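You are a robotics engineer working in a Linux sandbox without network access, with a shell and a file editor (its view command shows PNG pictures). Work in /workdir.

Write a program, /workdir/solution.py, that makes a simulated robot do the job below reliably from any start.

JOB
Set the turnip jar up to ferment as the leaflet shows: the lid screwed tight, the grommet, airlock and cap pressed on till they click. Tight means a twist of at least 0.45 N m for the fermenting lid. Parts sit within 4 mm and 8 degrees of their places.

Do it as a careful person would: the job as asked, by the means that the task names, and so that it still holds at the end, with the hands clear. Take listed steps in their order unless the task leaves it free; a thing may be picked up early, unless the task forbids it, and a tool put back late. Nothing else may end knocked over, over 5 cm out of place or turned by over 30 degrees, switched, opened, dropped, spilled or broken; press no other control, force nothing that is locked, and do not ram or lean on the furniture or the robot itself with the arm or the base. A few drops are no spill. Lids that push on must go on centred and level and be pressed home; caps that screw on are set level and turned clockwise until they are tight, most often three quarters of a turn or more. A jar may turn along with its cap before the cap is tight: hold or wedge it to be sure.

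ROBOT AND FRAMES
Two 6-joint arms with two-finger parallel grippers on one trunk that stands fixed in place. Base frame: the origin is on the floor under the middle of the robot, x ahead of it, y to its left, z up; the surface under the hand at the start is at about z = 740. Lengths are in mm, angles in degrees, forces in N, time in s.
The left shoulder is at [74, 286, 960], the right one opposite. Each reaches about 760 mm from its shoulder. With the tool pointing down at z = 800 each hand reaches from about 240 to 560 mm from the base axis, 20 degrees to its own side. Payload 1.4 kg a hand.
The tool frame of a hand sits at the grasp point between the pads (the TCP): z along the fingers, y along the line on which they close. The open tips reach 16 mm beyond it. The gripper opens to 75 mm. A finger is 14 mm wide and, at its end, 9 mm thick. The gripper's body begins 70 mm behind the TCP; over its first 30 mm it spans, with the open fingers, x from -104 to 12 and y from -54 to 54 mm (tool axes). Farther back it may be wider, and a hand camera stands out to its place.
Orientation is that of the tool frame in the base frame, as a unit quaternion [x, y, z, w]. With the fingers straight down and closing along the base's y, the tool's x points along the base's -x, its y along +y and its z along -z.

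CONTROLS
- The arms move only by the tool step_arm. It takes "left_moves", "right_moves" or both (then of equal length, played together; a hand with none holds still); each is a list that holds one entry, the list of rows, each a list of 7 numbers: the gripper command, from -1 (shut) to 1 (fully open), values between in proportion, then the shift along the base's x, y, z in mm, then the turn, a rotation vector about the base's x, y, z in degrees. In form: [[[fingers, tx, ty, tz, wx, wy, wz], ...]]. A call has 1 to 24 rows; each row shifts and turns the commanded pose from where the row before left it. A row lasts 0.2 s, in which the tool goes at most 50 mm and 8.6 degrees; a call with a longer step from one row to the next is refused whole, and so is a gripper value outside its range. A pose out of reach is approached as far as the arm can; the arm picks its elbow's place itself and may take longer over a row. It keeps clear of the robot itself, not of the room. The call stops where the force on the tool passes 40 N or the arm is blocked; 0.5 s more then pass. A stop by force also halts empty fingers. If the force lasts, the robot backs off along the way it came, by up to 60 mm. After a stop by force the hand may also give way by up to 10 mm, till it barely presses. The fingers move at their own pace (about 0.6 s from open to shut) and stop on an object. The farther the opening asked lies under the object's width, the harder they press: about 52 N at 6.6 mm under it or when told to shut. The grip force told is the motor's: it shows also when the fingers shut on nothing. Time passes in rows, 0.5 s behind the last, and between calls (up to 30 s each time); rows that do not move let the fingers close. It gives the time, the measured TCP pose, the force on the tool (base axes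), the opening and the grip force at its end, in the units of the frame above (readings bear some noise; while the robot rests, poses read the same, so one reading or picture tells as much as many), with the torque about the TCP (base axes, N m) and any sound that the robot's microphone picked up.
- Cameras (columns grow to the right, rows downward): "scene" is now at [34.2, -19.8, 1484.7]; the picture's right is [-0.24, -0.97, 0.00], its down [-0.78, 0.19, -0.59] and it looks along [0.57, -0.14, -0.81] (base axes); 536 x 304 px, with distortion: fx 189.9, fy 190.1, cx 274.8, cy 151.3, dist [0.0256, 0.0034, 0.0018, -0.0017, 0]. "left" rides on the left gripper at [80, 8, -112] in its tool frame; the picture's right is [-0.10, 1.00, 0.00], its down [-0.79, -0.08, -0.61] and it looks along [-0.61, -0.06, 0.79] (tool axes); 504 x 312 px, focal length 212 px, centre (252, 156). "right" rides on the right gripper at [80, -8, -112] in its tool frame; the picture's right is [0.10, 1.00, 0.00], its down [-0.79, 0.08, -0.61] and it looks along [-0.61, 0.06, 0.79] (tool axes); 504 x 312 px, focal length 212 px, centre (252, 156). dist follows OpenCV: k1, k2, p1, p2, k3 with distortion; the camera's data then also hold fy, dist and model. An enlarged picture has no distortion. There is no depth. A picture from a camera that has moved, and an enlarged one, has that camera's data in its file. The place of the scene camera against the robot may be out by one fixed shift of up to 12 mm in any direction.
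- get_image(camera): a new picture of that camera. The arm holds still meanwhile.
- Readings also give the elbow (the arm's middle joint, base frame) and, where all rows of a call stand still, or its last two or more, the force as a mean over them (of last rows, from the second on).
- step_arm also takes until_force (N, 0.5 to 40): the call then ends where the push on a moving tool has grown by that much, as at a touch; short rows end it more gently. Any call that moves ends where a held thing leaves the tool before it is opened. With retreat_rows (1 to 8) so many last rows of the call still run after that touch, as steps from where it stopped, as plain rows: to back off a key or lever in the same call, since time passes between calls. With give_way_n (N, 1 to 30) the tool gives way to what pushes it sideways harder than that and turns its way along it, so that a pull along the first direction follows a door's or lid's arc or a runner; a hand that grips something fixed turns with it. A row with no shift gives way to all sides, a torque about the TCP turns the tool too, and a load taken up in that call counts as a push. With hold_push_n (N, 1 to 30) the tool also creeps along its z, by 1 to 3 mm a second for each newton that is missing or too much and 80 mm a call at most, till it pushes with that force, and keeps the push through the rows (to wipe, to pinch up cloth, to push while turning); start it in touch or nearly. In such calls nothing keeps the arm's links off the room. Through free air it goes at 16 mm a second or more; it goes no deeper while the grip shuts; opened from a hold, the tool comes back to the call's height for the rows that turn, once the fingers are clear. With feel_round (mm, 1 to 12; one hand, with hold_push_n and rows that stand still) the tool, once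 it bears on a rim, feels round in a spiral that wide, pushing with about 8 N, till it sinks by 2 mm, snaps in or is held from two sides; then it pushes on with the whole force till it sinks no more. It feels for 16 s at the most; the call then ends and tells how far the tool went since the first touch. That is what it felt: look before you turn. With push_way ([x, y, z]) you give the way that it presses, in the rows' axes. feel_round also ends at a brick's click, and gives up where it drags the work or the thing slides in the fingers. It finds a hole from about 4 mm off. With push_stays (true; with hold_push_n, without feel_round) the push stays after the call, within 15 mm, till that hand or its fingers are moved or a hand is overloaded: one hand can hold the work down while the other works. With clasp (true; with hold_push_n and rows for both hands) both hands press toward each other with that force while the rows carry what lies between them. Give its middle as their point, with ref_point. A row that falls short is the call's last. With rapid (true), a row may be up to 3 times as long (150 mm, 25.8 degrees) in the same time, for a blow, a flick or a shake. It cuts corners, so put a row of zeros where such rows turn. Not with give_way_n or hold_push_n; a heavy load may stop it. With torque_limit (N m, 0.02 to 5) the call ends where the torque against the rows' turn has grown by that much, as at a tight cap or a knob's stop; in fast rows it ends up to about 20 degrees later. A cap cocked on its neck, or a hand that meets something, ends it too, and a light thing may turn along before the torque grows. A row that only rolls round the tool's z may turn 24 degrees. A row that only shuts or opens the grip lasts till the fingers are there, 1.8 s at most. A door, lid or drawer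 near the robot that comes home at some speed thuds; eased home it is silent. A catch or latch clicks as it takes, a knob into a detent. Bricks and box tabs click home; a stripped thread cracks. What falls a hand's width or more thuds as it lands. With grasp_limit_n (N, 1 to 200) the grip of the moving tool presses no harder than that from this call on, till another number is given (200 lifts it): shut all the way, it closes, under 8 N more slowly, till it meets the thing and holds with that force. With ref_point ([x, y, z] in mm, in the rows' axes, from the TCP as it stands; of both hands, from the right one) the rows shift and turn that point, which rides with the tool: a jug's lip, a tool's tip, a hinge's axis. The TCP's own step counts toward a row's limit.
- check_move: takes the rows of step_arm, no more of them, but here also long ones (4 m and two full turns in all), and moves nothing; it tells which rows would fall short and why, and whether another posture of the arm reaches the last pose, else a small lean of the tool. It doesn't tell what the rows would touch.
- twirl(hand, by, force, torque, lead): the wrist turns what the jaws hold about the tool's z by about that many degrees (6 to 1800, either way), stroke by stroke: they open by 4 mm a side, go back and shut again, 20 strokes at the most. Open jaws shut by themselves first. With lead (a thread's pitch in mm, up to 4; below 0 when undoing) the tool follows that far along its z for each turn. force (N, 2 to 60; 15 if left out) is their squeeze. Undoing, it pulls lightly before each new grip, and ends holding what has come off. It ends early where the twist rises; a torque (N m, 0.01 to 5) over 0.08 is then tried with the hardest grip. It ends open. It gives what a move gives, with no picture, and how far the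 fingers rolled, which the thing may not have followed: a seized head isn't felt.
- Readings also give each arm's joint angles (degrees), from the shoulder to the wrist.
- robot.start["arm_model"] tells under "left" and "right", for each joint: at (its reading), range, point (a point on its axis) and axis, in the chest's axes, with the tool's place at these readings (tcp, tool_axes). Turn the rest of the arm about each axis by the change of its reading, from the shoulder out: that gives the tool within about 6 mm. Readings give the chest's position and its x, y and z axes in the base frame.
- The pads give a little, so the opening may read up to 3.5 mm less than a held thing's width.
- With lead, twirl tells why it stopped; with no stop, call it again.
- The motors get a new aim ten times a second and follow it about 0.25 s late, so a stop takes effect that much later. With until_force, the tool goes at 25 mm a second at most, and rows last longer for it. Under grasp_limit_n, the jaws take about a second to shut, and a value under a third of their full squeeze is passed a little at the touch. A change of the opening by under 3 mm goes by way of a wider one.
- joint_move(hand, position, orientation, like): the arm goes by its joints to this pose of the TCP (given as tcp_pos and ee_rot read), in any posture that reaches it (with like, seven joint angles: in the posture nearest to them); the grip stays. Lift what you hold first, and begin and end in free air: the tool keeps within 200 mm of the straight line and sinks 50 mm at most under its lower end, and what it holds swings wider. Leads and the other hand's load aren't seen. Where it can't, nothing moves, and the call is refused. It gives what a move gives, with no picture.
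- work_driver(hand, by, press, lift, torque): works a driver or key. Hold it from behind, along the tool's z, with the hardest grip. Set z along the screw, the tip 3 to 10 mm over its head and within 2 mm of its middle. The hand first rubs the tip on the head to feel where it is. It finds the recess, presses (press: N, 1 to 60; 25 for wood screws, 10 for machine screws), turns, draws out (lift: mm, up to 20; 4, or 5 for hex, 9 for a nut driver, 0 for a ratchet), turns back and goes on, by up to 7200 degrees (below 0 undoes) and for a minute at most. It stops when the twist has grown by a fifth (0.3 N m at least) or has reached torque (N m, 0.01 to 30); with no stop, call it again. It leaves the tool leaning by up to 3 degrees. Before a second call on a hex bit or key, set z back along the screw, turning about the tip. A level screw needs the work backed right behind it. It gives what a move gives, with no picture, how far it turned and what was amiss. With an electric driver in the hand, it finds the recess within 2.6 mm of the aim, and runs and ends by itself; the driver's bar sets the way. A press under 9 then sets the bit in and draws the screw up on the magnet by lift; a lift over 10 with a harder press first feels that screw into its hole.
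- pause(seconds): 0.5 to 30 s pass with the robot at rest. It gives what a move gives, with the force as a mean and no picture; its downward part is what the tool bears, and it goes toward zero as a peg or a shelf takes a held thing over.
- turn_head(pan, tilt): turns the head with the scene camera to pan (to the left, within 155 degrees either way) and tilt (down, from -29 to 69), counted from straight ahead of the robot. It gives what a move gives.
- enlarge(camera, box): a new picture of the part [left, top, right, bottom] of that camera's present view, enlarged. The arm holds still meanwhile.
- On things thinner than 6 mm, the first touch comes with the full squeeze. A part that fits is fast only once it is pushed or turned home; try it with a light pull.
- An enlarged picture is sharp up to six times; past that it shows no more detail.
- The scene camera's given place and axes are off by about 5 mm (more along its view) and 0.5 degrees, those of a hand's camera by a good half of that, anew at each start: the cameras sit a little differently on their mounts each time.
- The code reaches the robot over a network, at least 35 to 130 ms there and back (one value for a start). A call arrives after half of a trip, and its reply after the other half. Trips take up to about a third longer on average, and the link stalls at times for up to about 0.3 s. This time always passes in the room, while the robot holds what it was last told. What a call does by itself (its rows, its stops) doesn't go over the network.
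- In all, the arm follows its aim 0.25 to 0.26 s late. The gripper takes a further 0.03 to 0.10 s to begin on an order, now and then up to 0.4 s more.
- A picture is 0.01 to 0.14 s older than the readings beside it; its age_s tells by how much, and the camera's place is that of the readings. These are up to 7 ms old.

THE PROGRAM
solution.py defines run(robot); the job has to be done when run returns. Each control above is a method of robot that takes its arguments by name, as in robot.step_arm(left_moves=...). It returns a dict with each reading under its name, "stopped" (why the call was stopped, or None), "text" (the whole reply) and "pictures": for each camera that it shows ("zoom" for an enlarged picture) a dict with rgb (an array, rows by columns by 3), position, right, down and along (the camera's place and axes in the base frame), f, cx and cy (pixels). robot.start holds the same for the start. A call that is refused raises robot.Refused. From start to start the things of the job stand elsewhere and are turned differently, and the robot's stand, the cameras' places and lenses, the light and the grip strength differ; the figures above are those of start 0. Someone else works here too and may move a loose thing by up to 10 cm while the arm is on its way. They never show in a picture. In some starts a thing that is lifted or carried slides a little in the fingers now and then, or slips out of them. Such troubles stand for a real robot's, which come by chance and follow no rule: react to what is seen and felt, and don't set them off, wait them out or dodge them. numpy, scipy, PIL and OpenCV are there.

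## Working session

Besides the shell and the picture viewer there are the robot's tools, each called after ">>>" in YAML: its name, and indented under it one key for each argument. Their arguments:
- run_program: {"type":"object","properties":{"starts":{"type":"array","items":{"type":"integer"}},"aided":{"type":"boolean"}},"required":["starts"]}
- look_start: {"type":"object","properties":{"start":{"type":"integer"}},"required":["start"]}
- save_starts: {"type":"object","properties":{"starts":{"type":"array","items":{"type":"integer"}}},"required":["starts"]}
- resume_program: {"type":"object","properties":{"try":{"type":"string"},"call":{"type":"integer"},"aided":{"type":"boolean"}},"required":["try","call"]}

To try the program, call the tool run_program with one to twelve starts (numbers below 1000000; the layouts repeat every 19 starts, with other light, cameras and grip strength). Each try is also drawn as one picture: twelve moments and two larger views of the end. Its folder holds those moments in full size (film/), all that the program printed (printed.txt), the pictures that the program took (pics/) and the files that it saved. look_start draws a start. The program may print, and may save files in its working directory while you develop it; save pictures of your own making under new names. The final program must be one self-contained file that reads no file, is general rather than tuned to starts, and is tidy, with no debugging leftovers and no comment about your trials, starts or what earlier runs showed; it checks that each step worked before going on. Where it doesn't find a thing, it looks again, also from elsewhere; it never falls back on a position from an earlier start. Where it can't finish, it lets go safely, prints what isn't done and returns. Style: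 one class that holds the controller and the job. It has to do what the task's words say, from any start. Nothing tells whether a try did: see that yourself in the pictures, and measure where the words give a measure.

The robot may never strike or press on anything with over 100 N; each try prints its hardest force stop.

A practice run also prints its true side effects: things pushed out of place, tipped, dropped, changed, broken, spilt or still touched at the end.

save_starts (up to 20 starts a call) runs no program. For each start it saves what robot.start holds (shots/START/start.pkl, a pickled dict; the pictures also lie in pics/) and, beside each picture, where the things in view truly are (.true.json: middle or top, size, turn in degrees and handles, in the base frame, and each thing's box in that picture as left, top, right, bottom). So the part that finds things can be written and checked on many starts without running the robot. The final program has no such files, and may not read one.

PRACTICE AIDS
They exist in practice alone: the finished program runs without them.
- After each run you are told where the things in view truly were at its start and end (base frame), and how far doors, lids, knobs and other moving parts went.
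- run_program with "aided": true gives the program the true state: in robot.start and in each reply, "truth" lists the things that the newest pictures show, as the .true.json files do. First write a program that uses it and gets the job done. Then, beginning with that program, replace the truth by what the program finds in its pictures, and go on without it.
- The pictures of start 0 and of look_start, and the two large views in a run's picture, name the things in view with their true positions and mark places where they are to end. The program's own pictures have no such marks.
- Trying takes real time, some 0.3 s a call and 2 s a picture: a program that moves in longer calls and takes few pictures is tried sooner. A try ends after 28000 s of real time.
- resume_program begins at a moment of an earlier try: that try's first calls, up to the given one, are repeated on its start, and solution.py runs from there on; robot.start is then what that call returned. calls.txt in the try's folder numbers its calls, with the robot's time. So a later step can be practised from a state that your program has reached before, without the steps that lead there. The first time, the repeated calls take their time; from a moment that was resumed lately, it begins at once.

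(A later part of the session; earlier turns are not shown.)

```bash
cd /workdir && ls && wc -l src/*.py && cat build.sh
```

```text
build.sh
calib_prof.py
dat.py
devlib.py
kin.py
mont.py
pics
runs
rv.py
shots
solution.py
src
start0
tmp
tr.py
vdev.py
    72 src/10_geom.py
   121 src/20_shapes.py
   258 src/30_vision.py
   208 src/32_survey.py
   239 src/40_arm.py
   919 src/50_job.py
    86 src/95_dev.py
    31 src/base_dev.py
    44 src/kin_dev.py
  1978 total
#!/bin/bash
# build.sh | build.sh final | build.sh resume runs/X/state_N.pkl [experiment.py]
cd /workdir; cat src/[0-8]*.py > solution.py
if [ "$1" != final ]; then
  cat src/95_dev.py >> solution.py
  if [ "$1" = resume ]; then
    python - "$2" >> solution.py <<'P'
import sys, zlib, base64, re
print('RESUME =', (int(re.findall(r'state_(\d+)', sys.argv[1])[0]), base64.b64encode(zlib.compress(open(sys.argv[1], 'rb').read())).decode()))
P
    [ -n "$3" ] && cat "$3" >> solution.py
  elif [ -n "$1" ]; then cat "$1" >> solution.py
  fi
fi
python -c "import ast;ast.parse(open('solution.py').read())"; wc -l solution.py
```

```bash
cd /workdir && cat src/00*.py src/10_geom.py src/20_shapes.py
```

```text
import itertools
from types import SimpleNamespace as Data

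import cv2
import numpy as np
from scipy.spatial.transform import Rotation

UP = np.array([0.0, 0.0, 1.0])
TABLE = 740.0
BOARD = 8.0


# ---------------------------------------------------------------- geometry

def norm(v):
    return float(np.linalg.norm(v))


def unit(v):
    v = np.asarray(v, float)
    return v / np.maximum(np.linalg.norm(v, axis=-1, keepdims=True), 1e-9)


def turn(vector):
    """Rotation matrix of a rotation vector in degrees."""
    return cv2.Rodrigues(np.radians(np.asarray(vector, float)))[0]


def turn_of(matrix):
    """Rotation vector of a rotation matrix, in degrees."""
    return np.degrees(Rotation.from_matrix(matrix).as_rotvec())


def angle(a, b):
    return float(np.degrees(np.arccos(np.clip(unit(a) @ unit(b), -1, 1))))


def swing(a, b):
    """The shortest rotation vector that takes direction a to direction b."""
    across = np.cross(unit(a), unit(b))
    return (unit(across) if norm(across) > 1e-6 else frame(a)[:, 0]) * angle(a, b)


def frame(axis):
    """A right-handed frame whose third column is the axis."""
    z = unit(axis)
    x = np.eye(3)[0 if abs(z[0]) < 0.8 else 1]
    x = unit(x - z * (x @ z))
    return np.array([x, np.cross(z, x), z]).T


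def level(heading):
    """The level unit vector with this heading in degrees."""
    return np.array([np.cos(np.radians(heading)), np.sin(np.radians(heading)), 0.0])


def heading_of(v):
    return float(np.degrees(np.arctan2(v[1], v[0])))


def wrap(degrees):
    return (degrees + 180) % 360 - 180


def ramp(x, zero, one):
    return np.clip((x - zero) / (one - zero), 0, 1)


def pose(at, axis=UP):
    """Pose of a round part: its middle, and its axis, which points up once it is fitted."""
    return Data(at=np.array(at, float), axis=unit(axis))


# ---------------------------------------------------------------- the parts

def shape(outline, creases=(), tint=None):
    """A solid of revolution from its half section (radius, height), with its middle as origin.

    Creases are the corners of the section that show as edges inside the silhouette. A clear part
    has a tint: the mix of tone channels that grows where the part lies in front of something.
    """
    section = np.array(outline, float)
    height = section[:, 1].max()
    section[:, 1] -= height / 2
    return Data(section=section, creases=creases, tint=tint, clear=tint is not None, height=height,
                radius=section[:, 0].max())


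SHAPES = {
    'jar': shape([(0, 0), (48, 0), (52, 4), (52, 118.5), (44, 130), (44, 150), (0, 150)], (), (0, -1, -0.6)),
    'turnips': shape([(0, 0), (44.5, 0), (44.5, 94), (0, 94)]),
    'follower': shape([(0, 0), (36.2, 0), (37.5, 1.4), (37.5, 2.4), (6, 4), (6, 44.4), (3.7, 48), (0, 48)]),
    'weight': shape([(8.8, 0), (25.3, 0), (27, 1.7), (27, 12.3), (25.3, 14), (8.8, 14), (7.2, 12.4), (7.2, 1.6)],
                    (3, 6)),
    'gasket': shape([(35, 0), (37.8, 0), (38.4, 7.3), (45, 7.3), (45, 9.8), (35, 9.8)], (4, 5)),
    'lid': shape([(46, 0), (50, 0), (50, 19.8), (26, 19.8), (26, 35.8), (8.5, 35.8), (8.5, 17), (46, 17)],
                 (0, 1, 2, 3, 4, 5)),
    'grommet': shape([(5, 0), (6.2, 0), (8.2, 2.6), (8.2, 10.7), (13, 10.7), (13, 21.3), (6.2, 21.3), (5.3, 19.5)],
                     (0, 4, 5, 7)),
    'cup': shape([(0, 0), (4.3, 0), (4.7, 2), (4.7, 18.8), (16.7, 18.8), (18, 20.9), (18, 68.3), (0, 68.3)], (6,), (0, -1, -0.4)),
    'bell': shape([(9, 0), (10.5, 0), (10.5, 33), (9.5, 34), (0, 34), (0, 32), (9, 32)], (0, 1, 2)),
    'cap': shape([(19, 0), (21, 0), (21, 13), (20, 14), (0, 14), (0, 12), (19, 12)], (0, 1, 2)),
}

# Height of each part's middle over the jar's foot, once it is in its place.
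SEATS = {'jar': 75.0, 'turnips': 53.0, 'follower': 122.0, 'weight': 109.0, 'gasket': 148.0, 'lid': 155.0,
         'grommet': 173.0, 'cup': 198.5, 'bell': 210.0, 'cap': 227.5}


def likeness(name, tone):
    """How much each pixel has the colour of a part, from 0 to 1.

    A tone is lightness, red over green and blue over green, as logs relative to the table top.
    """
    light, u, v = tone[..., 0], tone[..., 1], tone[..., 2]
    if name == 'turnips':
        return ramp(u, 0.15, 0.4) * ramp(v - 0.2 * u, -0.05, 0.05)
    if name == 'follower':
        return ramp(-u - v, 0.3, 0.6) * ramp(-u, 0.12, 0.25)
    if name == 'weight':
        return ramp(u + 0.6 * v, 0.06, 0.13) * ramp(u, 0.58, 0.45) * ramp(v, 0.25, 0.15) * ramp(light, -0.1, -0.25)
    if name == 'gasket':
        return ramp(u, 0.25, 0.4) * ramp(v + 0.25 * u, 0.04, -0.08)
    if name == 'cap':
        return ramp(u, 0.35, 0.6) * ramp(v - 0.35 * u, 0.07, -0.03) * ramp(v + 0.25 * u, -0.03, 0.07)
    if name == 'bell':
        return ramp(v - u, 0.68, 0.9)
    if name == 'cup':
        return ramp(-u, 0.14, 0.22) * ramp(v, 0.0, 0.12) * ramp(light, -1.4, -1.1)
    if name == 'grommet':
        return ramp(light, -0.95, -1.35) * ramp(np.hypot(u + 0.1, v - 0.17), 0.45, 0.3)
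    if name == 'lid':
        return ramp(np.hypot(u + 0.08, v - 0.14), 0.2, 0.12) * ramp(light, -0.9, -0.5)
    return ramp(-u - 0.6 * v, 0.0, 0.15)


def first_hit(body, origin, rays):
    """Distance along each ray to a solid of revolution, all in the solid's own frame."""
    (r0, z0), (r1, z1) = body.section.T[:, :, None], np.roll(body.section, -1, 0).T[:, :, None]
    z1 = np.where(abs(z1 - z0) < 1e-3, z0 + 1e-3, z1)
    slope = (r1 - r0) / (z1 - z0)
    here = r0 + slope * (origin[2] - z0)
    rate = slope * rays[:, 2]
    a = rays[:, 0] ** 2 + rays[:, 1] ** 2 - rate ** 2
    b = rays[:, :2] @ origin[:2] - here * rate
    c = origin[:2] @ origin[:2] - here ** 2
    with np.errstate(invalid='ignore', divide='ignore'):
        root = np.sqrt(b * b - a * c)
        t = np.array([(-b - root) / a, (-b + root) / a])
        share = (origin[2] + t * rays[:, 2] - z0) / (z1 - z0)
        return np.where((share >= 0) & (share <= 1) & (t > 0), t, np.inf).min((0, 1))


def hits(name, at, eye, points):
    """Distance from the eye to a part along the rays through these points."""
    axes = frame(at.axis)
    return first_hit(SHAPES[name], (eye - at.at) @ axes, unit(points - eye) @ axes)


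def contour(name, at, eye, spacing):
    """The edges that a part shows from the eye: points, outward directions, and which lie on its silhouette."""
    body, axes = SHAPES[name], frame(at.axis)
    eye = (eye - at.at) @ axes
    points, along, corner = [], [], []
    for i, ((r, z), (r1, z1)) in enumerate(zip(body.section, np.roll(body.section, -1, 0))):
        if r > 0:
            a = np.linspace(0, 2 * np.pi, max(10, int(2 * np.pi * r / spacing)), endpoint=False)
            points.append(np.stack([r * np.cos(a), r * np.sin(a), np.full_like(a, z)], 1))
            along.append(np.stack([-np.sin(a), np.cos(a), 0 * a], 1))
            corner.append(np.full(len(a), i))
        if r > 0 and r1 > 0 and z1 - z > 2.5:
            cos = (r + (r1 - r) / (z1 - z) * (eye[2] - z)) / max(np.hypot(*eye[:2]), 1e-6)
            count = int(np.ceil((z1 - z) / spacing))
            share = (np.arange(count)[:, None] + 0.5) / count
            for side in (-1, 1) if abs(cos) < 1 else ():
                a = np.arctan2(eye[1], eye[0]) + side * np.arccos(cos)
                p0, p1 = np.array([[k * np.cos(a), k * np.sin(a), h] for k, h in ((r, z), (r1, z1))])
                points.append(p0 + share * (p1 - p0))
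                along.append(np.tile(unit(p1 - p0), (count, 1)))
                corner.append(np.full(count, -1 - i))
    points, along, corner = np.vstack(points), np.vstack(along), np.concatenate(corner)
    out = unit(np.cross(along, points - eye))
    depth = np.linalg.norm(points - eye, axis=1)
    plus, minus = (first_hit(body, eye, unit(points + side * 0.12 * out - eye)) for side in (1, -1))
    silhouette = np.isinf(plus) != np.isinf(minus)
    out[np.isinf(minus)] *= -1
    in_view = np.maximum(plus, minus) > depth - 0.6
    step = np.maximum(plus, minus) > np.minimum(plus, minus) + 6
    crease = np.isin(corner, body.creases)
    keep = silhouette | (crease & (in_view | body.clear)) | (step & in_view & (np.minimum(plus, minus) > depth - 5))
    return Data(points=points[keep] @ axes.T + at.at, out=out[keep] @ axes.T, silhouette=silhouette[keep],
                corner=corner[keep])
cat: 'src/00*.py': No such file or directory
```

```bash
cd /workdir && cat src/30_vision.py src/32_survey.py
```

```text
# ---------------------------------------------------------------- pictures

def lens_of(picture):
    """The camera that took a picture."""
    return Data(eye=np.array(picture['position'], float), size=np.array(picture['rgb'].shape[1::-1]),
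                axes=np.array([picture['right'], picture['down'], picture['along']], float), f=picture['f'],
                centre=np.array([picture['cx'], picture['cy']]) - 0.5)


def make_view(picture, table_colour):
    """A picture with its camera, and with its colours taken relative to the table's."""
    rgb = cv2.GaussianBlur(picture['rgb'].astype(np.float32), (0, 0), 0.8)
    logs = np.log((cv2.GaussianBlur(rgb, (0, 0), 0.8) + 5) / np.float32(table_colour + 5))
    tone = np.dstack([logs[..., 1], logs[..., 0] - logs[..., 1], logs[..., 2] - logs[..., 1]])
    return Data(**vars(lens_of(picture)), rgb=rgb / np.float32(table_colour), tone=tone, alike={},
                hidden=np.zeros(rgb.shape[:2], np.float32))


def table_colour_in(rgb):
    """The colour of the table top: the commonest light, warm colour of a picture."""
    pixels = cv2.blur(rgb.astype(np.float32), (5, 5)).reshape(-1, 3) + 1
    pixels = pixels[pixels[:, 1] > 0.6 * np.percentile(pixels[:, 1], 80)]
    chroma = np.log(pixels[:, [0, 2]] / pixels[:, [1]])
    warmth = chroma[:, 0] - chroma[:, 1]
    centre = np.median(chroma[warmth > np.percentile(warmth, 60)], 0)
    for _ in range(8):
        near = np.linalg.norm(chroma - centre, axis=1) < 0.05
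        if not near.any():
            return np.median(pixels, 0)
        centre = chroma[near].mean(0)
    green = np.percentile(pixels[near, 1], 65)
    return green * np.exp([centre[0], 0, centre[1]])


def project(view, points):
    local = (np.asarray(points) - view.eye) @ view.axes.T
    return view.centre + view.f * local[..., :2] / np.maximum(local[..., 2:], 1.0)


def ray(view, pixel):
    return np.append((np.asarray(pixel) - view.centre) / view.f, 1) @ view.axes


def on_plane(view, pixel, height):
    direction = ray(view, pixel)
    return view.eye + direction * (height - view.eye[2]) / direction[2]


def pixel_size(view, point):
    return max(float((point - view.eye) @ view.axes[2]), 20.0) / view.f


def sample(image, pixels):
    pixels = np.asarray(pixels, np.float32)
    flat = pixels.reshape(len(pixels), -1, 2)
    found = cv2.remap(image, flat, None, cv2.INTER_LINEAR, borderMode=cv2.BORDER_REPLICATE)
    return found.reshape(pixels.shape[:-1] + image.shape[2:])


def in_sight(view, pixels, border=3):
    inside = ((pixels > border) & (pixels < view.size - 1 - border)).all(-1)
    return inside & (sample(view.hidden, pixels) < 0.3)


def alike(view, name):
    if name not in view.alike:
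        view.alike[name] = likeness(name, view.tone).astype(np.float32)
    return view.alike[name]


def edges_in_view(name, at, view, others=(), count=130):
    """The contour of a part in a picture, without what the fingers and other parts hide."""
    body = SHAPES[name]
    edges = contour(name, at, view.eye, (2 * np.pi * body.radius + 2 * body.height) / count)
    edges.pixels = project(view, edges.points)
    edges.normal = unit(project(view, edges.points + 0.1 * edges.out) - edges.pixels)
    edges.total = len(edges.pixels)
    keep = in_sight(view, edges.pixels) if edges.total else np.zeros(0, bool)
    depth = np.linalg.norm(edges.points - view.eye, axis=1)
    for other, other_at in others:
        if not SHAPES[other].clear:
            for side in (-0.8, 0.8):
                keep &= hits(other, other_at, view.eye, edges.points + side * edges.out) > depth - 1.5
    for key in ('points', 'out', 'silhouette', 'corner', 'pixels', 'normal'):
        setattr(edges, key, getattr(edges, key)[keep])
    return edges


def strips(image, pixels, normal, steps):
    """The picture along short lines across a contour."""
    line = pixels[:, None] + steps[:, None] * normal[:, None]
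    beside = 1.3 * normal[:, None, ::-1] * [1, -1]
    return sum(sample(image, line + k * beside) for k in (-1, 0, 1)) / 3


def best_peaks(slope, strength, steps, reach):
    """Of each line, the place of the strongest nearby peak of the slope, and its strength."""
    peak = (slope >= np.roll(slope, 1, 1)) & (slope > np.roll(slope, -1, 1)) & (abs(steps) <= steps[-1] - 4)
    best = np.argmax(peak * strength * np.exp(-0.5 * (steps / reach) ** 2), 1).clip(1, len(steps) - 2)
    rows = np.arange(len(best))
    before, top, after = (slope[rows, best + k] for k in (-1, 0, 1))
    offset = steps[best] + np.clip(0.5 * (after - before) / (2 * top - before - after + 1e-9), -0.5, 0.5)
    return offset, (peak * strength)[rows, best]


def find_edges(name, view, edges, reach):
    """For each contour point, the offset in pixels to the likeliest edge across it, and how clear that is."""
    half = int(2.2 * reach) + 5
    steps = np.arange(-half, half + 1.0)
    across = lambda image: strips(image, edges.pixels, edges.normal, steps)
    if SHAPES[name].clear:
        slope = -np.gradient(across(view.tone) @ np.float32(SHAPES[name].tint), axis=1)
        slope = np.where(edges.silhouette[:, None], np.maximum(slope, 0), abs(slope))
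        strength = slope / (slope + 0.008) * np.clip(0.07 / (slope + 1e-6), 0, 1) ** 2
    else:
        rgb, like = across(view.rgb), across(alike(view, name))
        change = np.gradient(rgb, axis=1)
        grey = change.mean(2)
        slope = np.sqrt(grey ** 2 + 3 * ((change - grey[..., None]) ** 2).sum(2))
        relative = slope / (rgb.mean(2) + 0.15)
        inner, outer = np.roll(like, 3, 1), np.roll(like, -3, 1)
        plain = 0.75 if name == 'lid' else 0.3
        rim = plain * inner + (1 - plain) * np.maximum(inner - outer, 0)
        strength = relative / (relative + 0.015) * np.where(edges.silhouette[:, None], rim, np.maximum(inner, outer))
    strength = strength * in_sight(view, edges.pixels[:, None] + steps[:, None] * edges.normal[:, None], 1)
    return best_peaks(slope, strength, steps, reach)


def stacked(names, at):
    """Names and poses of parts that sit in their places on one another, from the pose of the first."""
    return [(name, pose(at.at + (SEATS[name] - SEATS[names[0]]) * at.axis, at.axis)) for name in names]


def fit(names, start, views, others=(), slack=4.0, lean=12.0, play=30.0):
    """Move the model of a part, or of a stack of parts, till its edges lie on those in the pictures.

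    The start may be off by slack (mm) in the picture. The axis is held to the start's within about
    lean degrees, and the middle within play (mm; one number, one for each axis, or a covariance).
    """
    names = [names] if isinstance(names, str) else names
    at = pose(start.at, start.axis)
    prior = np.eye(5) / np.radians(lean) ** 2
    prior[:3, :3] = np.linalg.inv(play if np.ndim(play) == 2 else np.eye(3) * np.square(play))
    tilts = frame(start.axis)[:, :2].T
    for share in (1, 1, 0.7, 0.5, 0.35, 0.25, 0.15, 0.1, 0, 0, 0):
        normal, moment, marks, total = prior.copy(), np.zeros(5), [], 0
        members = stacked(names, at)
        for view, (name, member) in itertools.product(views, members):
            edges = edges_in_view(name, member, view, [*others, *(m for m in members if m[1] is not member)])
            total += edges.total
            if len(edges.pixels) < 8:
                continue
            size = pixel_size(view, member.at)
            reach = min(max(share * slack / size, 1.3), 30)
            offset, strength = find_edges(name, view, edges, reach)
            shifts = [np.tile(e, (len(offset), 1)) for e in np.eye(3)]
            shifts += [np.cross(t, edges.points - at.at) for t in tilts]
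            rows = np.stack([((project(view, edges.points + 0.01 * s) - edges.pixels) * edges.normal).sum(1) * 100
                             for s in shifts], 1)
            weight = strength ** 2 / (1 + (offset / (0.6 * reach)) ** 2) / max(0.8 * reach, 1.5) ** 2
            normal += rows.T @ (rows * weight[:, None])
            moment += rows.T @ (offset * weight)
            marks.append(np.minimum(strength / 0.45, 1) * np.exp(-0.5 * (offset / max(1.0, 0.25 / size)) ** 2))
        spread = np.linalg.inv(normal)
        if not marks:
            return Data(at=at.at, axis=at.axis, score=0.0, seen=0.0, evidence=-1.0, spread=spread)
        off = np.append(at.at - start.at, tilts @ np.radians(swing(start.axis, at.axis)))
        step = spread @ (moment - prior @ off)
        at = pose(at.at + step[:3], turn(np.degrees(step[3:] @ tilts)) @ at.axis)
    marks = np.concatenate(marks)
    return Data(at=at.at, axis=at.axis, score=float(marks.mean()), seen=len(marks) / total,
                evidence=float((marks - 0.45).sum()) / 130, spread=spread)


def search(name, guess, view, reach, others=(), count=1):
    """The likeliest places of a part within reach (mm) of a guess, by sliding its contour over a picture."""
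    edges = contour(name, guess, view.eye, (2 * np.pi * SHAPES[name].radius + 2 * SHAPES[name].height) / 70)
    pixels = project(view, edges.points)
    normal = unit(project(view, edges.points + 0.1 * edges.out) - pixels)
    size = pixel_size(view, guess.at)
    scale = min(1.0, 44 * size / max(2 * SHAPES[name].radius, SHAPES[name].height) * (1.6 if name == 'lid' else 1))
    shrink = lambda image: cv2.resize(image, None, fx=scale, fy=scale, interpolation=cv2.INTER_AREA)
    slopes = lambda image: [cv2.Sobel(image, cv2.CV_32F, *d) / 8 for d in ((1, 0), (0, 1))]
    like, free = shrink(alike(view, name)), 1 - shrink(view.hidden)
    (lx, ly), (gx, gy) = slopes(cv2.GaussianBlur(like, (0, 0), 1.2)), slopes(shrink(view.tone[..., 0]))
    far = int(min(reach / size * scale, max(like.shape))) + 1
    total, maps = np.zeros((2 * far + 1, 2 * far + 1), np.float32), {}
    for pixel, direction, silhouette in zip((pixels + 0.5) * scale - 0.5, normal, edges.silhouette):
        key = (int(round(heading_of(direction) / 22.5)) % 16, bool(silhouette))
        if key not in maps:
            nx, ny, _ = level(22.5 * key[0])
            grey = np.maximum(abs(gx * nx + gy * ny) - 0.7 * abs(gx * ny - gy * nx), 0)
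            grey = cv2.GaussianBlur(np.float32(grey / (grey + 0.03)), (0, 0), 1.0) * cv2.dilate(like, np.ones((5, 5)))
            rim = np.clip(-4 * (lx * nx + ly * ny), -0.5, 1) * key[1] * (0.3 if name == 'lid' else 1)
            maps[key] = np.float32((grey + rim) * free + 0.15 * (1 - free))
        shift = np.float32([[1, 0, far - pixel[0]], [0, 1, far - pixel[1]]])
        total += cv2.warpAffine(maps[key], shift, total.shape, flags=cv2.INTER_NEAREST)
    found = []
    for _ in range(count):
        _, best, _, (x, y) = cv2.minMaxLoc(total)
        pixel = project(view, guess.at) + (np.array([x, y]) - far) / scale
        place = pose(view.eye + ray(view, pixel) * size * view.f, guess.axis)
        place.score = best / len(pixels)
        found.append(place)
        cv2.circle(total, (x, y), 10, -1e3, -1)
    return found



# ---------------------------------------------------------------- the fingers in a hand camera's picture

# Sections of a finger along the tool's z: z, its edges in x, and its thickness.
FINGER = np.array([(15.5, -2.5, 3.0, 1.5), (10.5, -7.2, 7.9, 1.6), (-4.6, -21.3, 7.7, 4.4), (-15.5, -27.5, 7.8, 6.3),
                   (-36.6, -39.0, 7.8, 15.1), (-60.0, -60.0, 7.8, 24.5)])
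FINGER_OUTLINE = np.array([(-35.8, 0, -30.6), (-21.3, 0, -4.6), (-2.5, 0, 15.5), (6.8, 0, 12.7), (7.9, 1.5, 10.5),
                           (7.6, 2.3, 7.5), (7.75, 6.3, -15.5), (7.8, 15.1, -36.6)])
BODY_FRONT = np.array([(x, y, z) for x in (-104, 14) for y in (-64, 64) for z in (-60, -85)], float)


def hide_hand(view, gap):
    """Mask the fingers in a view whose camera is given in the tool frame."""
    blocks = [BODY_FRONT]
    for side, k in itertools.product((-1, 1), range(len(FINGER) - 1)):
        blocks.append([(x, side * (gap / 2 + y), z) for z, far, near, thick in FINGER[k:k + 2]
                       for x, y in ((far, 0), (near, 0), (near, thick))])
    for block in blocks:
        hull = cv2.convexHull(np.int32(project(view, np.array(block)).clip(-9000, 9000).round()))
        cv2.fillConvexPoly(view.hidden, hull, 1.0)
    margin = 2 * int(2 + 0.5 * view.f / 130) + 1
    view.hidden = cv2.dilate(view.hidden, np.ones((margin, margin)))


def camera_shift(views, gaps):
    """How far a hand camera truly sits from its given place, from the fingers' outlines in its pictures."""
    share = (np.arange(8)[:, None, None] + 0.5) / 8
    points = (FINGER_OUTLINE[:-1] + share * np.diff(FINGER_OUTLINE, axis=0)).reshape(-1, 3)
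    along = np.tile(np.diff(FINGER_OUTLINE, axis=0), (8, 1))
    shift, hit = np.zeros(3), []
    for reach in (16, 12, 8, 6, 4, 3, 2, 1.5, 1.5):
        normal, moment, hit = np.eye(3) / 3.0 ** 2, -shift / 3.0 ** 2, []
        for (view, gap), side in itertools.product(zip(views, gaps), (-1, 1)):
            edge = (points + [0, gap / 2, 0]) * [1, side, 1] - shift
            pixels = project(view, edge)
            out = unit(project(view, edge + 0.01 * along * [1, side, 1]) - pixels)[:, ::-1] * [side, -side]
            steps = np.arange(-int(2.2 * reach) - 5, int(2.2 * reach) + 6.0)
            rgb = strips(view.rgb, pixels, out, steps)
            slope = np.maximum(np.gradient(rgb[..., 0], axis=1), 0)
            dark = ramp(np.roll(rgb[..., 0], 3, 1), 0.5, 0.3)
            offset, strength = best_peaks(slope, slope / (slope + 0.02) * dark, steps, reach)
            strength *= in_sight(view, pixels) & ((points[:, 1] > 0) | (gap > 40))
            rows = np.stack([((project(view, edge - 0.01 * e) - pixels) * out).sum(1) * 100 for e in np.eye(3)], 1)
            weight = strength ** 2 / (1 + (offset / (0.6 * reach)) ** 2) / reach ** 2
            normal += rows.T @ (rows * weight[:, None])
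            moment += rows.T @ (offset * weight)
            hit += list((abs(offset) < 1.5)[strength > 0.3])
        shift = shift + np.linalg.solve(normal, moment)
    return shift, sum(hit)


# ---------------------------------------------------------------- finding things

LEAFLET_LEAN = 30.0
PEGS = (((-70, 60), 14, 13), ((-70, -10), 11, 21), ((-70, -80), 8, 10))


def rest_poses(name):
    """The ways a part can rest on a level surface: tilt of its axis, and height of its middle."""
    section = SHAPES[name].section
    hull = cv2.convexHull(np.float32(np.vstack([section, section * [-1, 1]])))[:, 0]
    found = []
    for a, b in zip(hull, np.roll(hull, -1, 0)):
        along = unit(b - a)
        down = np.array([along[1], -along[0]])
        if a @ along < -1 and b @ along > 1 and down[0] > -1e-6:
            found.append((round(float(np.degrees(np.arctan2(abs(down[0]), -down[1])))), float(a @ down)))
    return [rest for rest in sorted(found, key=lambda rest: (rest[0] > 0, -rest[0]))
            if name != 'weight' or rest[0] < 180]


def resting_guesses(name, eye, through, ground):
    """Poses in which a part could rest on the ground, with its middle on the ray through a point."""
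    guesses = []
    for tilt, height in rest_poses(name):
        middle = eye + (through - eye) * (ground + height - eye[2]) / (through[2] - eye[2])
        for heading in range(0, 360, 45) if 0 < tilt < 180 else [0]:
            guesses.append(pose(middle, turn([0, 0, heading]) @ turn([0, tilt, 0]) @ UP))
    return guesses


def top_view(pictures, table_colour):
    """Pictures from one eye joined into a view straight down, a millimetre to the pixel on the table."""
    eye = np.array(pictures[0]['position'], float)
    top = dict(position=eye, right=[0, -1, 0], down=[-1, 0, 0], along=[0, 0, -1], f=eye[2] - TABLE,
               cx=640 - eye[1], cy=900 - eye[0])
    lens = lambda p: np.array([[p['f'], 0, p['cx'] - 0.5], [0, p['f'], p['cy'] - 0.5], [0, 0, 1]]) @ np.array(
        [p['right'], p['down'], p['along']], float)
    total, weight = np.zeros((740, 1280, 3), np.float32), np.zeros((740, 1280), np.float32)
    for picture in pictures:
        warp = lambda image: cv2.warpPerspective(image, lens(top) @ np.linalg.inv(lens(picture)), (1280, 740))
        inset = cv2.distanceTransform(np.pad(np.ones(np.array(picture['rgb'].shape[:2]) - 4, np.uint8), 2), 2, 3)
        rgb, share = warp(np.float32(picture['rgb'])), warp(np.minimum(inset, 20)) * np.float32(picture['f'] / 1e3) ** 6
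        both = (share > 0) & (weight > 0)
        if both.sum() > 500:
            rgb *= np.median(total[both] / weight[both, None] / (rgb[both] + 0.5), axis=0)
        total += rgb * share[..., None]
        weight += share
    view = make_view(dict(top, rgb=total / np.maximum(weight, 1e-9)[..., None]), table_colour)
    view.hidden = cv2.dilate(np.float32(weight == 0), np.ones((7, 7)))
    return view


def best_place(view, cues, middle, span):
    """Place (x, y, heading) of a rigid thing at which its points gather the most from their cue images."""
    for step in (10.0, 4.0, 1.5):
        images = [cv2.GaussianBlur(image, (0, 0), 0.4 * step) for image, _ in cues]
        steps = (step, step, step / 3.5)
        xs, ys, headings = (m + np.arange(-(s // d), s // d + 1) * d for m, s, d in zip(middle, span, steps))
        grid = np.array([(x, y, TABLE) for x in xs for y in ys])
        scores = np.array([sum(sample(image, project(view, grid[:, None] + points @ turn([0, 0, h]).T)).mean(1)
                               for image, (_, points) in zip(images, cues)) for h in headings])
        i, k = np.unravel_index(scores.argmax(), scores.shape)
        middle, span = (*grid[k, :2], headings[i]), 1.5 * np.array(steps)
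    return Data(at=grid[k], axes=turn([0, 0, headings[i]]))


def leaflet_points(across, up):
    across, up = np.broadcast_arrays(across, up)
    lean = np.radians(LEAFLET_LEAN)
    return np.stack([up * np.sin(lean), across, up * np.cos(lean)], -1).reshape(-1, 3)


def find_leaflet(top):
    """The middle of the leaflet's foot, by the lines of its grid."""
    light = np.log(top.rgb[..., 1] + 0.05)
    lines = [np.minimum(cv2.morphologyEx(light, cv2.MORPH_BLACKHAT, np.ones(size)), 0.1) for size in ((1, 9), (9, 1))]
    lines = [(line - cv2.blur(line, size)) * (1 - top.hidden) for line, size in zip(lines, ((25, 1), (1, 25)))]
    columns = leaflet_points(101.0 * np.arange(-2, 3)[:, None], np.linspace(15, 110, 10))
    rows = leaflet_points(np.linspace(-195, 195, 20), np.array([[2], [100.0]]))
    ink = np.minimum(cv2.blur(abs(light - cv2.blur(light, (9, 9))) * (1 - top.hidden), (35, 35)), 0.04)
    panels = leaflet_points(101.0 * np.arange(-1.5, 2)[:, None], np.array([45, 130]))
    beside = leaflet_points(np.array([[-255], [255]]), np.array([45, 130]))
    cues = [(lines[0], columns), (lines[1], rows), (2 * ink, panels), (-2 * ink, beside)]
    return best_place(top, cues, (670, 0, 0), (130, 250, 15))


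def find_board(top, white):
    """The middle of the white or the grey board, which are both bluer than the table."""
    light, u, v = cv2.split(top.tone)
    blue = cv2.GaussianBlur(v - u, (0, 0), 1.5)
    plain = ramp(np.hypot(u + 0.11, v - 0.2), 0.22, 0.14)
    shade = ramp(light, -0.15, 0.0) if white else ramp(light, 0.0, -0.15) * ramp(light, -1.3, -1)
    along = np.linspace(-0.9, 0.9, 14)
    cues = [(np.float32(plain * shade), np.array([(110 * a, 100 * b, BOARD) for a in along[::3] for b in along[::3]]))]
    for side in (-1, 1):
        inward = [np.clip(side * np.gradient(blue, axis=k) / 0.012, -1, 1) * (1 - top.hidden) for k in (0, 1)]
        cues.append((inward[0], np.array([(130 * side, 120 * a, BOARD) for a in along])))
        cues.append((inward[1], np.array([(130 * a, 120 * side, BOARD) for a in along])))
    return best_place(top, cues, (480, 240 if white else -240, 0), (150, 200, 15))


def table_edge(top):
    """The x of the table's near edge, where the darker floor begins."""
    light = np.percentile(top.tone[420:, 200:1080, 0], 80, axis=1)
    dark = np.append(light < -0.4, True)
    return float(on_plane(top, (640, 420 + np.argmax(dark)), TABLE)[0])


def fill(view, mask, points, value):
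    hull = cv2.convexHull(np.int32(project(view, points).clip(-9000, 9000).round()))
    cv2.fillConvexPoly(mask, hull, value)


def ring_points(name, at, grow=0.0):
    """Points on all the circles of a part."""
    a = np.linspace(0, 2 * np.pi, 16, endpoint=False)
    rings = [np.stack([(r + grow) * np.cos(a), (r + grow) * np.sin(a), z + 0 * a], 1) for r, z in SHAPES[name].section]
    return np.vstack(rings) @ frame(at.axis).T + at.at


def around(name, at, margin):
    """Points that enclose a part with a margin."""
    return np.vstack([ring_points(name, at) + way for way in margin * np.vstack([np.eye(3), -np.eye(3)])])


def patches(name, view, allowed):
    """Places of the patches that have a part's colour and about its size, the likeliest first."""
    body, found = SHAPES[name], []
    mask = np.uint8(cv2.GaussianBlur(alike(view, name) * allowed, (0, 0), 1.0) > 0.5)
    for outline in cv2.findContours(mask, cv2.RETR_EXTERNAL, cv2.CHAIN_APPROX_SIMPLE)[0]:
        hull = cv2.moments(cv2.convexHull(outline))
        if hull['m00'] > 12:
            spot = on_plane(view, np.array([hull['m10'], hull['m01']]) / hull['m00'], TABLE + body.height / 2 + 4)
            share = hull['m00'] * pixel_size(view, spot) ** 2 / body.radius / (1.6 * body.radius + 1.3 * body.height)
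            if 0.1 < share < 4:
                found.append((abs(np.log(share / 1.2)), *spot))
    return [np.array(patch[1:]) for patch in sorted(found)]


def best_fit(name, guesses, view, others=(), slack=6.0, height=4.0, enough=np.inf):
    """The best of the fits from several guesses; those that rest as the first does are a little preferred."""
    best = None
    for guess in guesses:
        found = fit(name, guess, [view], others, slack, lean=15.0, play=(30.0, 30.0, height))
        found.merit = found.evidence / max(found.seen, 0.6) - 0.03 * (angle(guess.axis, guesses[0].axis) > 30)
        if best is None or found.merit > best.merit:
            best = found
        if best.score > enough:
            break
    return best


def allowed_ground(view, leaflet, edge):
    """Mask of where a picture shows the table top, in front of the leaflet and beside it."""
    mask = np.zeros(view.hidden.shape, np.float32)
    corners = np.array([(x, y, z) for x in (edge, 780) for y in (-620, 620) for z in (TABLE + 2, TABLE + 70)])
    outline = np.vstack([np.linspace(a, b, 12) for a, b in itertools.combinations(corners, 2)])
    fill(view, mask, outline[(outline - view.eye) @ view.axes[2] > 20], 1.0)
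    sheet = leaflet_points(np.linspace(-212, 212, 9)[:, None], np.linspace(10, 305, 6)) @ leaflet.axes.T + leaflet.at
    sheet = sheet[(sheet - view.eye) @ view.axes[2] > 20]
    if len(sheet) > 2:
        fill(view, mask, sheet, 0.0)
    return mask * (1 - view.hidden)


def find_jar(view, guess, reach, lean=1.0, height=3.0, others=()):
    """The jar in a picture: roughly by the turnips in it, then by its glass."""
    inside, play, found = stacked(['jar', 'turnips'], guess)[1][1], (30.0, 30.0, height), []
    for start in [*search('turnips', inside, view, reach, count=2), inside]:
        start = fit('turnips', start, [view], others, 10.0, lean, play)
        start = pose(start.at + guess.at - inside.at, guess.axis)
        found.append(fit(['jar', 'turnips'], start, [view], others, 5.0, lean, play))
    return fit('jar', max(found, key=lambda seen: seen.evidence), [view], others, 2.0, lean, play)


HANDLE = np.array([(58, 22), (72, 22), (84, 13), (88, 0), (88, -16), (84, -28), (72, -38), (58, -38)], float)


def find_handle(view, jar):
    """Heading of the jar's handle, which is greener than what lies beside it."""
    tint = np.float32(view.tone @ np.float32(SHAPES['jar'].tint))
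    headings = np.arange(0, 360, 1.0)
    at = lambda turned, grow: sample(tint, project(view, np.array(
        [jar.at + np.outer(HANDLE[:, 0] + grow, level(h + turned)) + np.outer(HANDLE[:, 1], UP) for h in headings])))
    ridge = np.maximum(*(at(0, 0) - np.maximum(at(*a), at(*b)) for a, b in (((9, 0), (-9, 0)), ((0, 13), (0, -13)))))
    score = np.clip(ridge, -0.05, 0.12).mean(1)
    score = sum(np.roll(score, k) for k in range(-3, 4)) / 7
    return float(headings[score.argmax()]), float(score.max())


def find_part(name, view, allowed, ground, others):
    """The places where a picture of the table shows a part, the likeliest first."""
    height = SHAPES[name].height / 2
    spots = patches(name, view, allowed)[:4]
    if name == 'lid':
        spots = [on_plane(view, view.size * share, TABLE + height + 4) for share in itertools.product(
            (0.2, 0.4, 0.6, 0.8), (0.35, 0.7))]
        spots = sorted((search(name, pose(spot), view, 150.0)[0] for spot in spots), key=lambda place: -place.score)
        spots = [spot.at for spot in spots[:4]]
    found = []
    for spot in spots:
        place = best_fit(name, resting_guesses(name, view.eye, spot, float(ground(spot))), view, others, enough=0.8)
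        if place.merit > 0.0 and sample(allowed, project(view, place.at)[None])[0] > 0.5:
            if all(norm(place.at - other.at) > SHAPES[name].radius for other in found):
                found.append(place)
    return sorted(found, key=lambda place: -place.merit)
```

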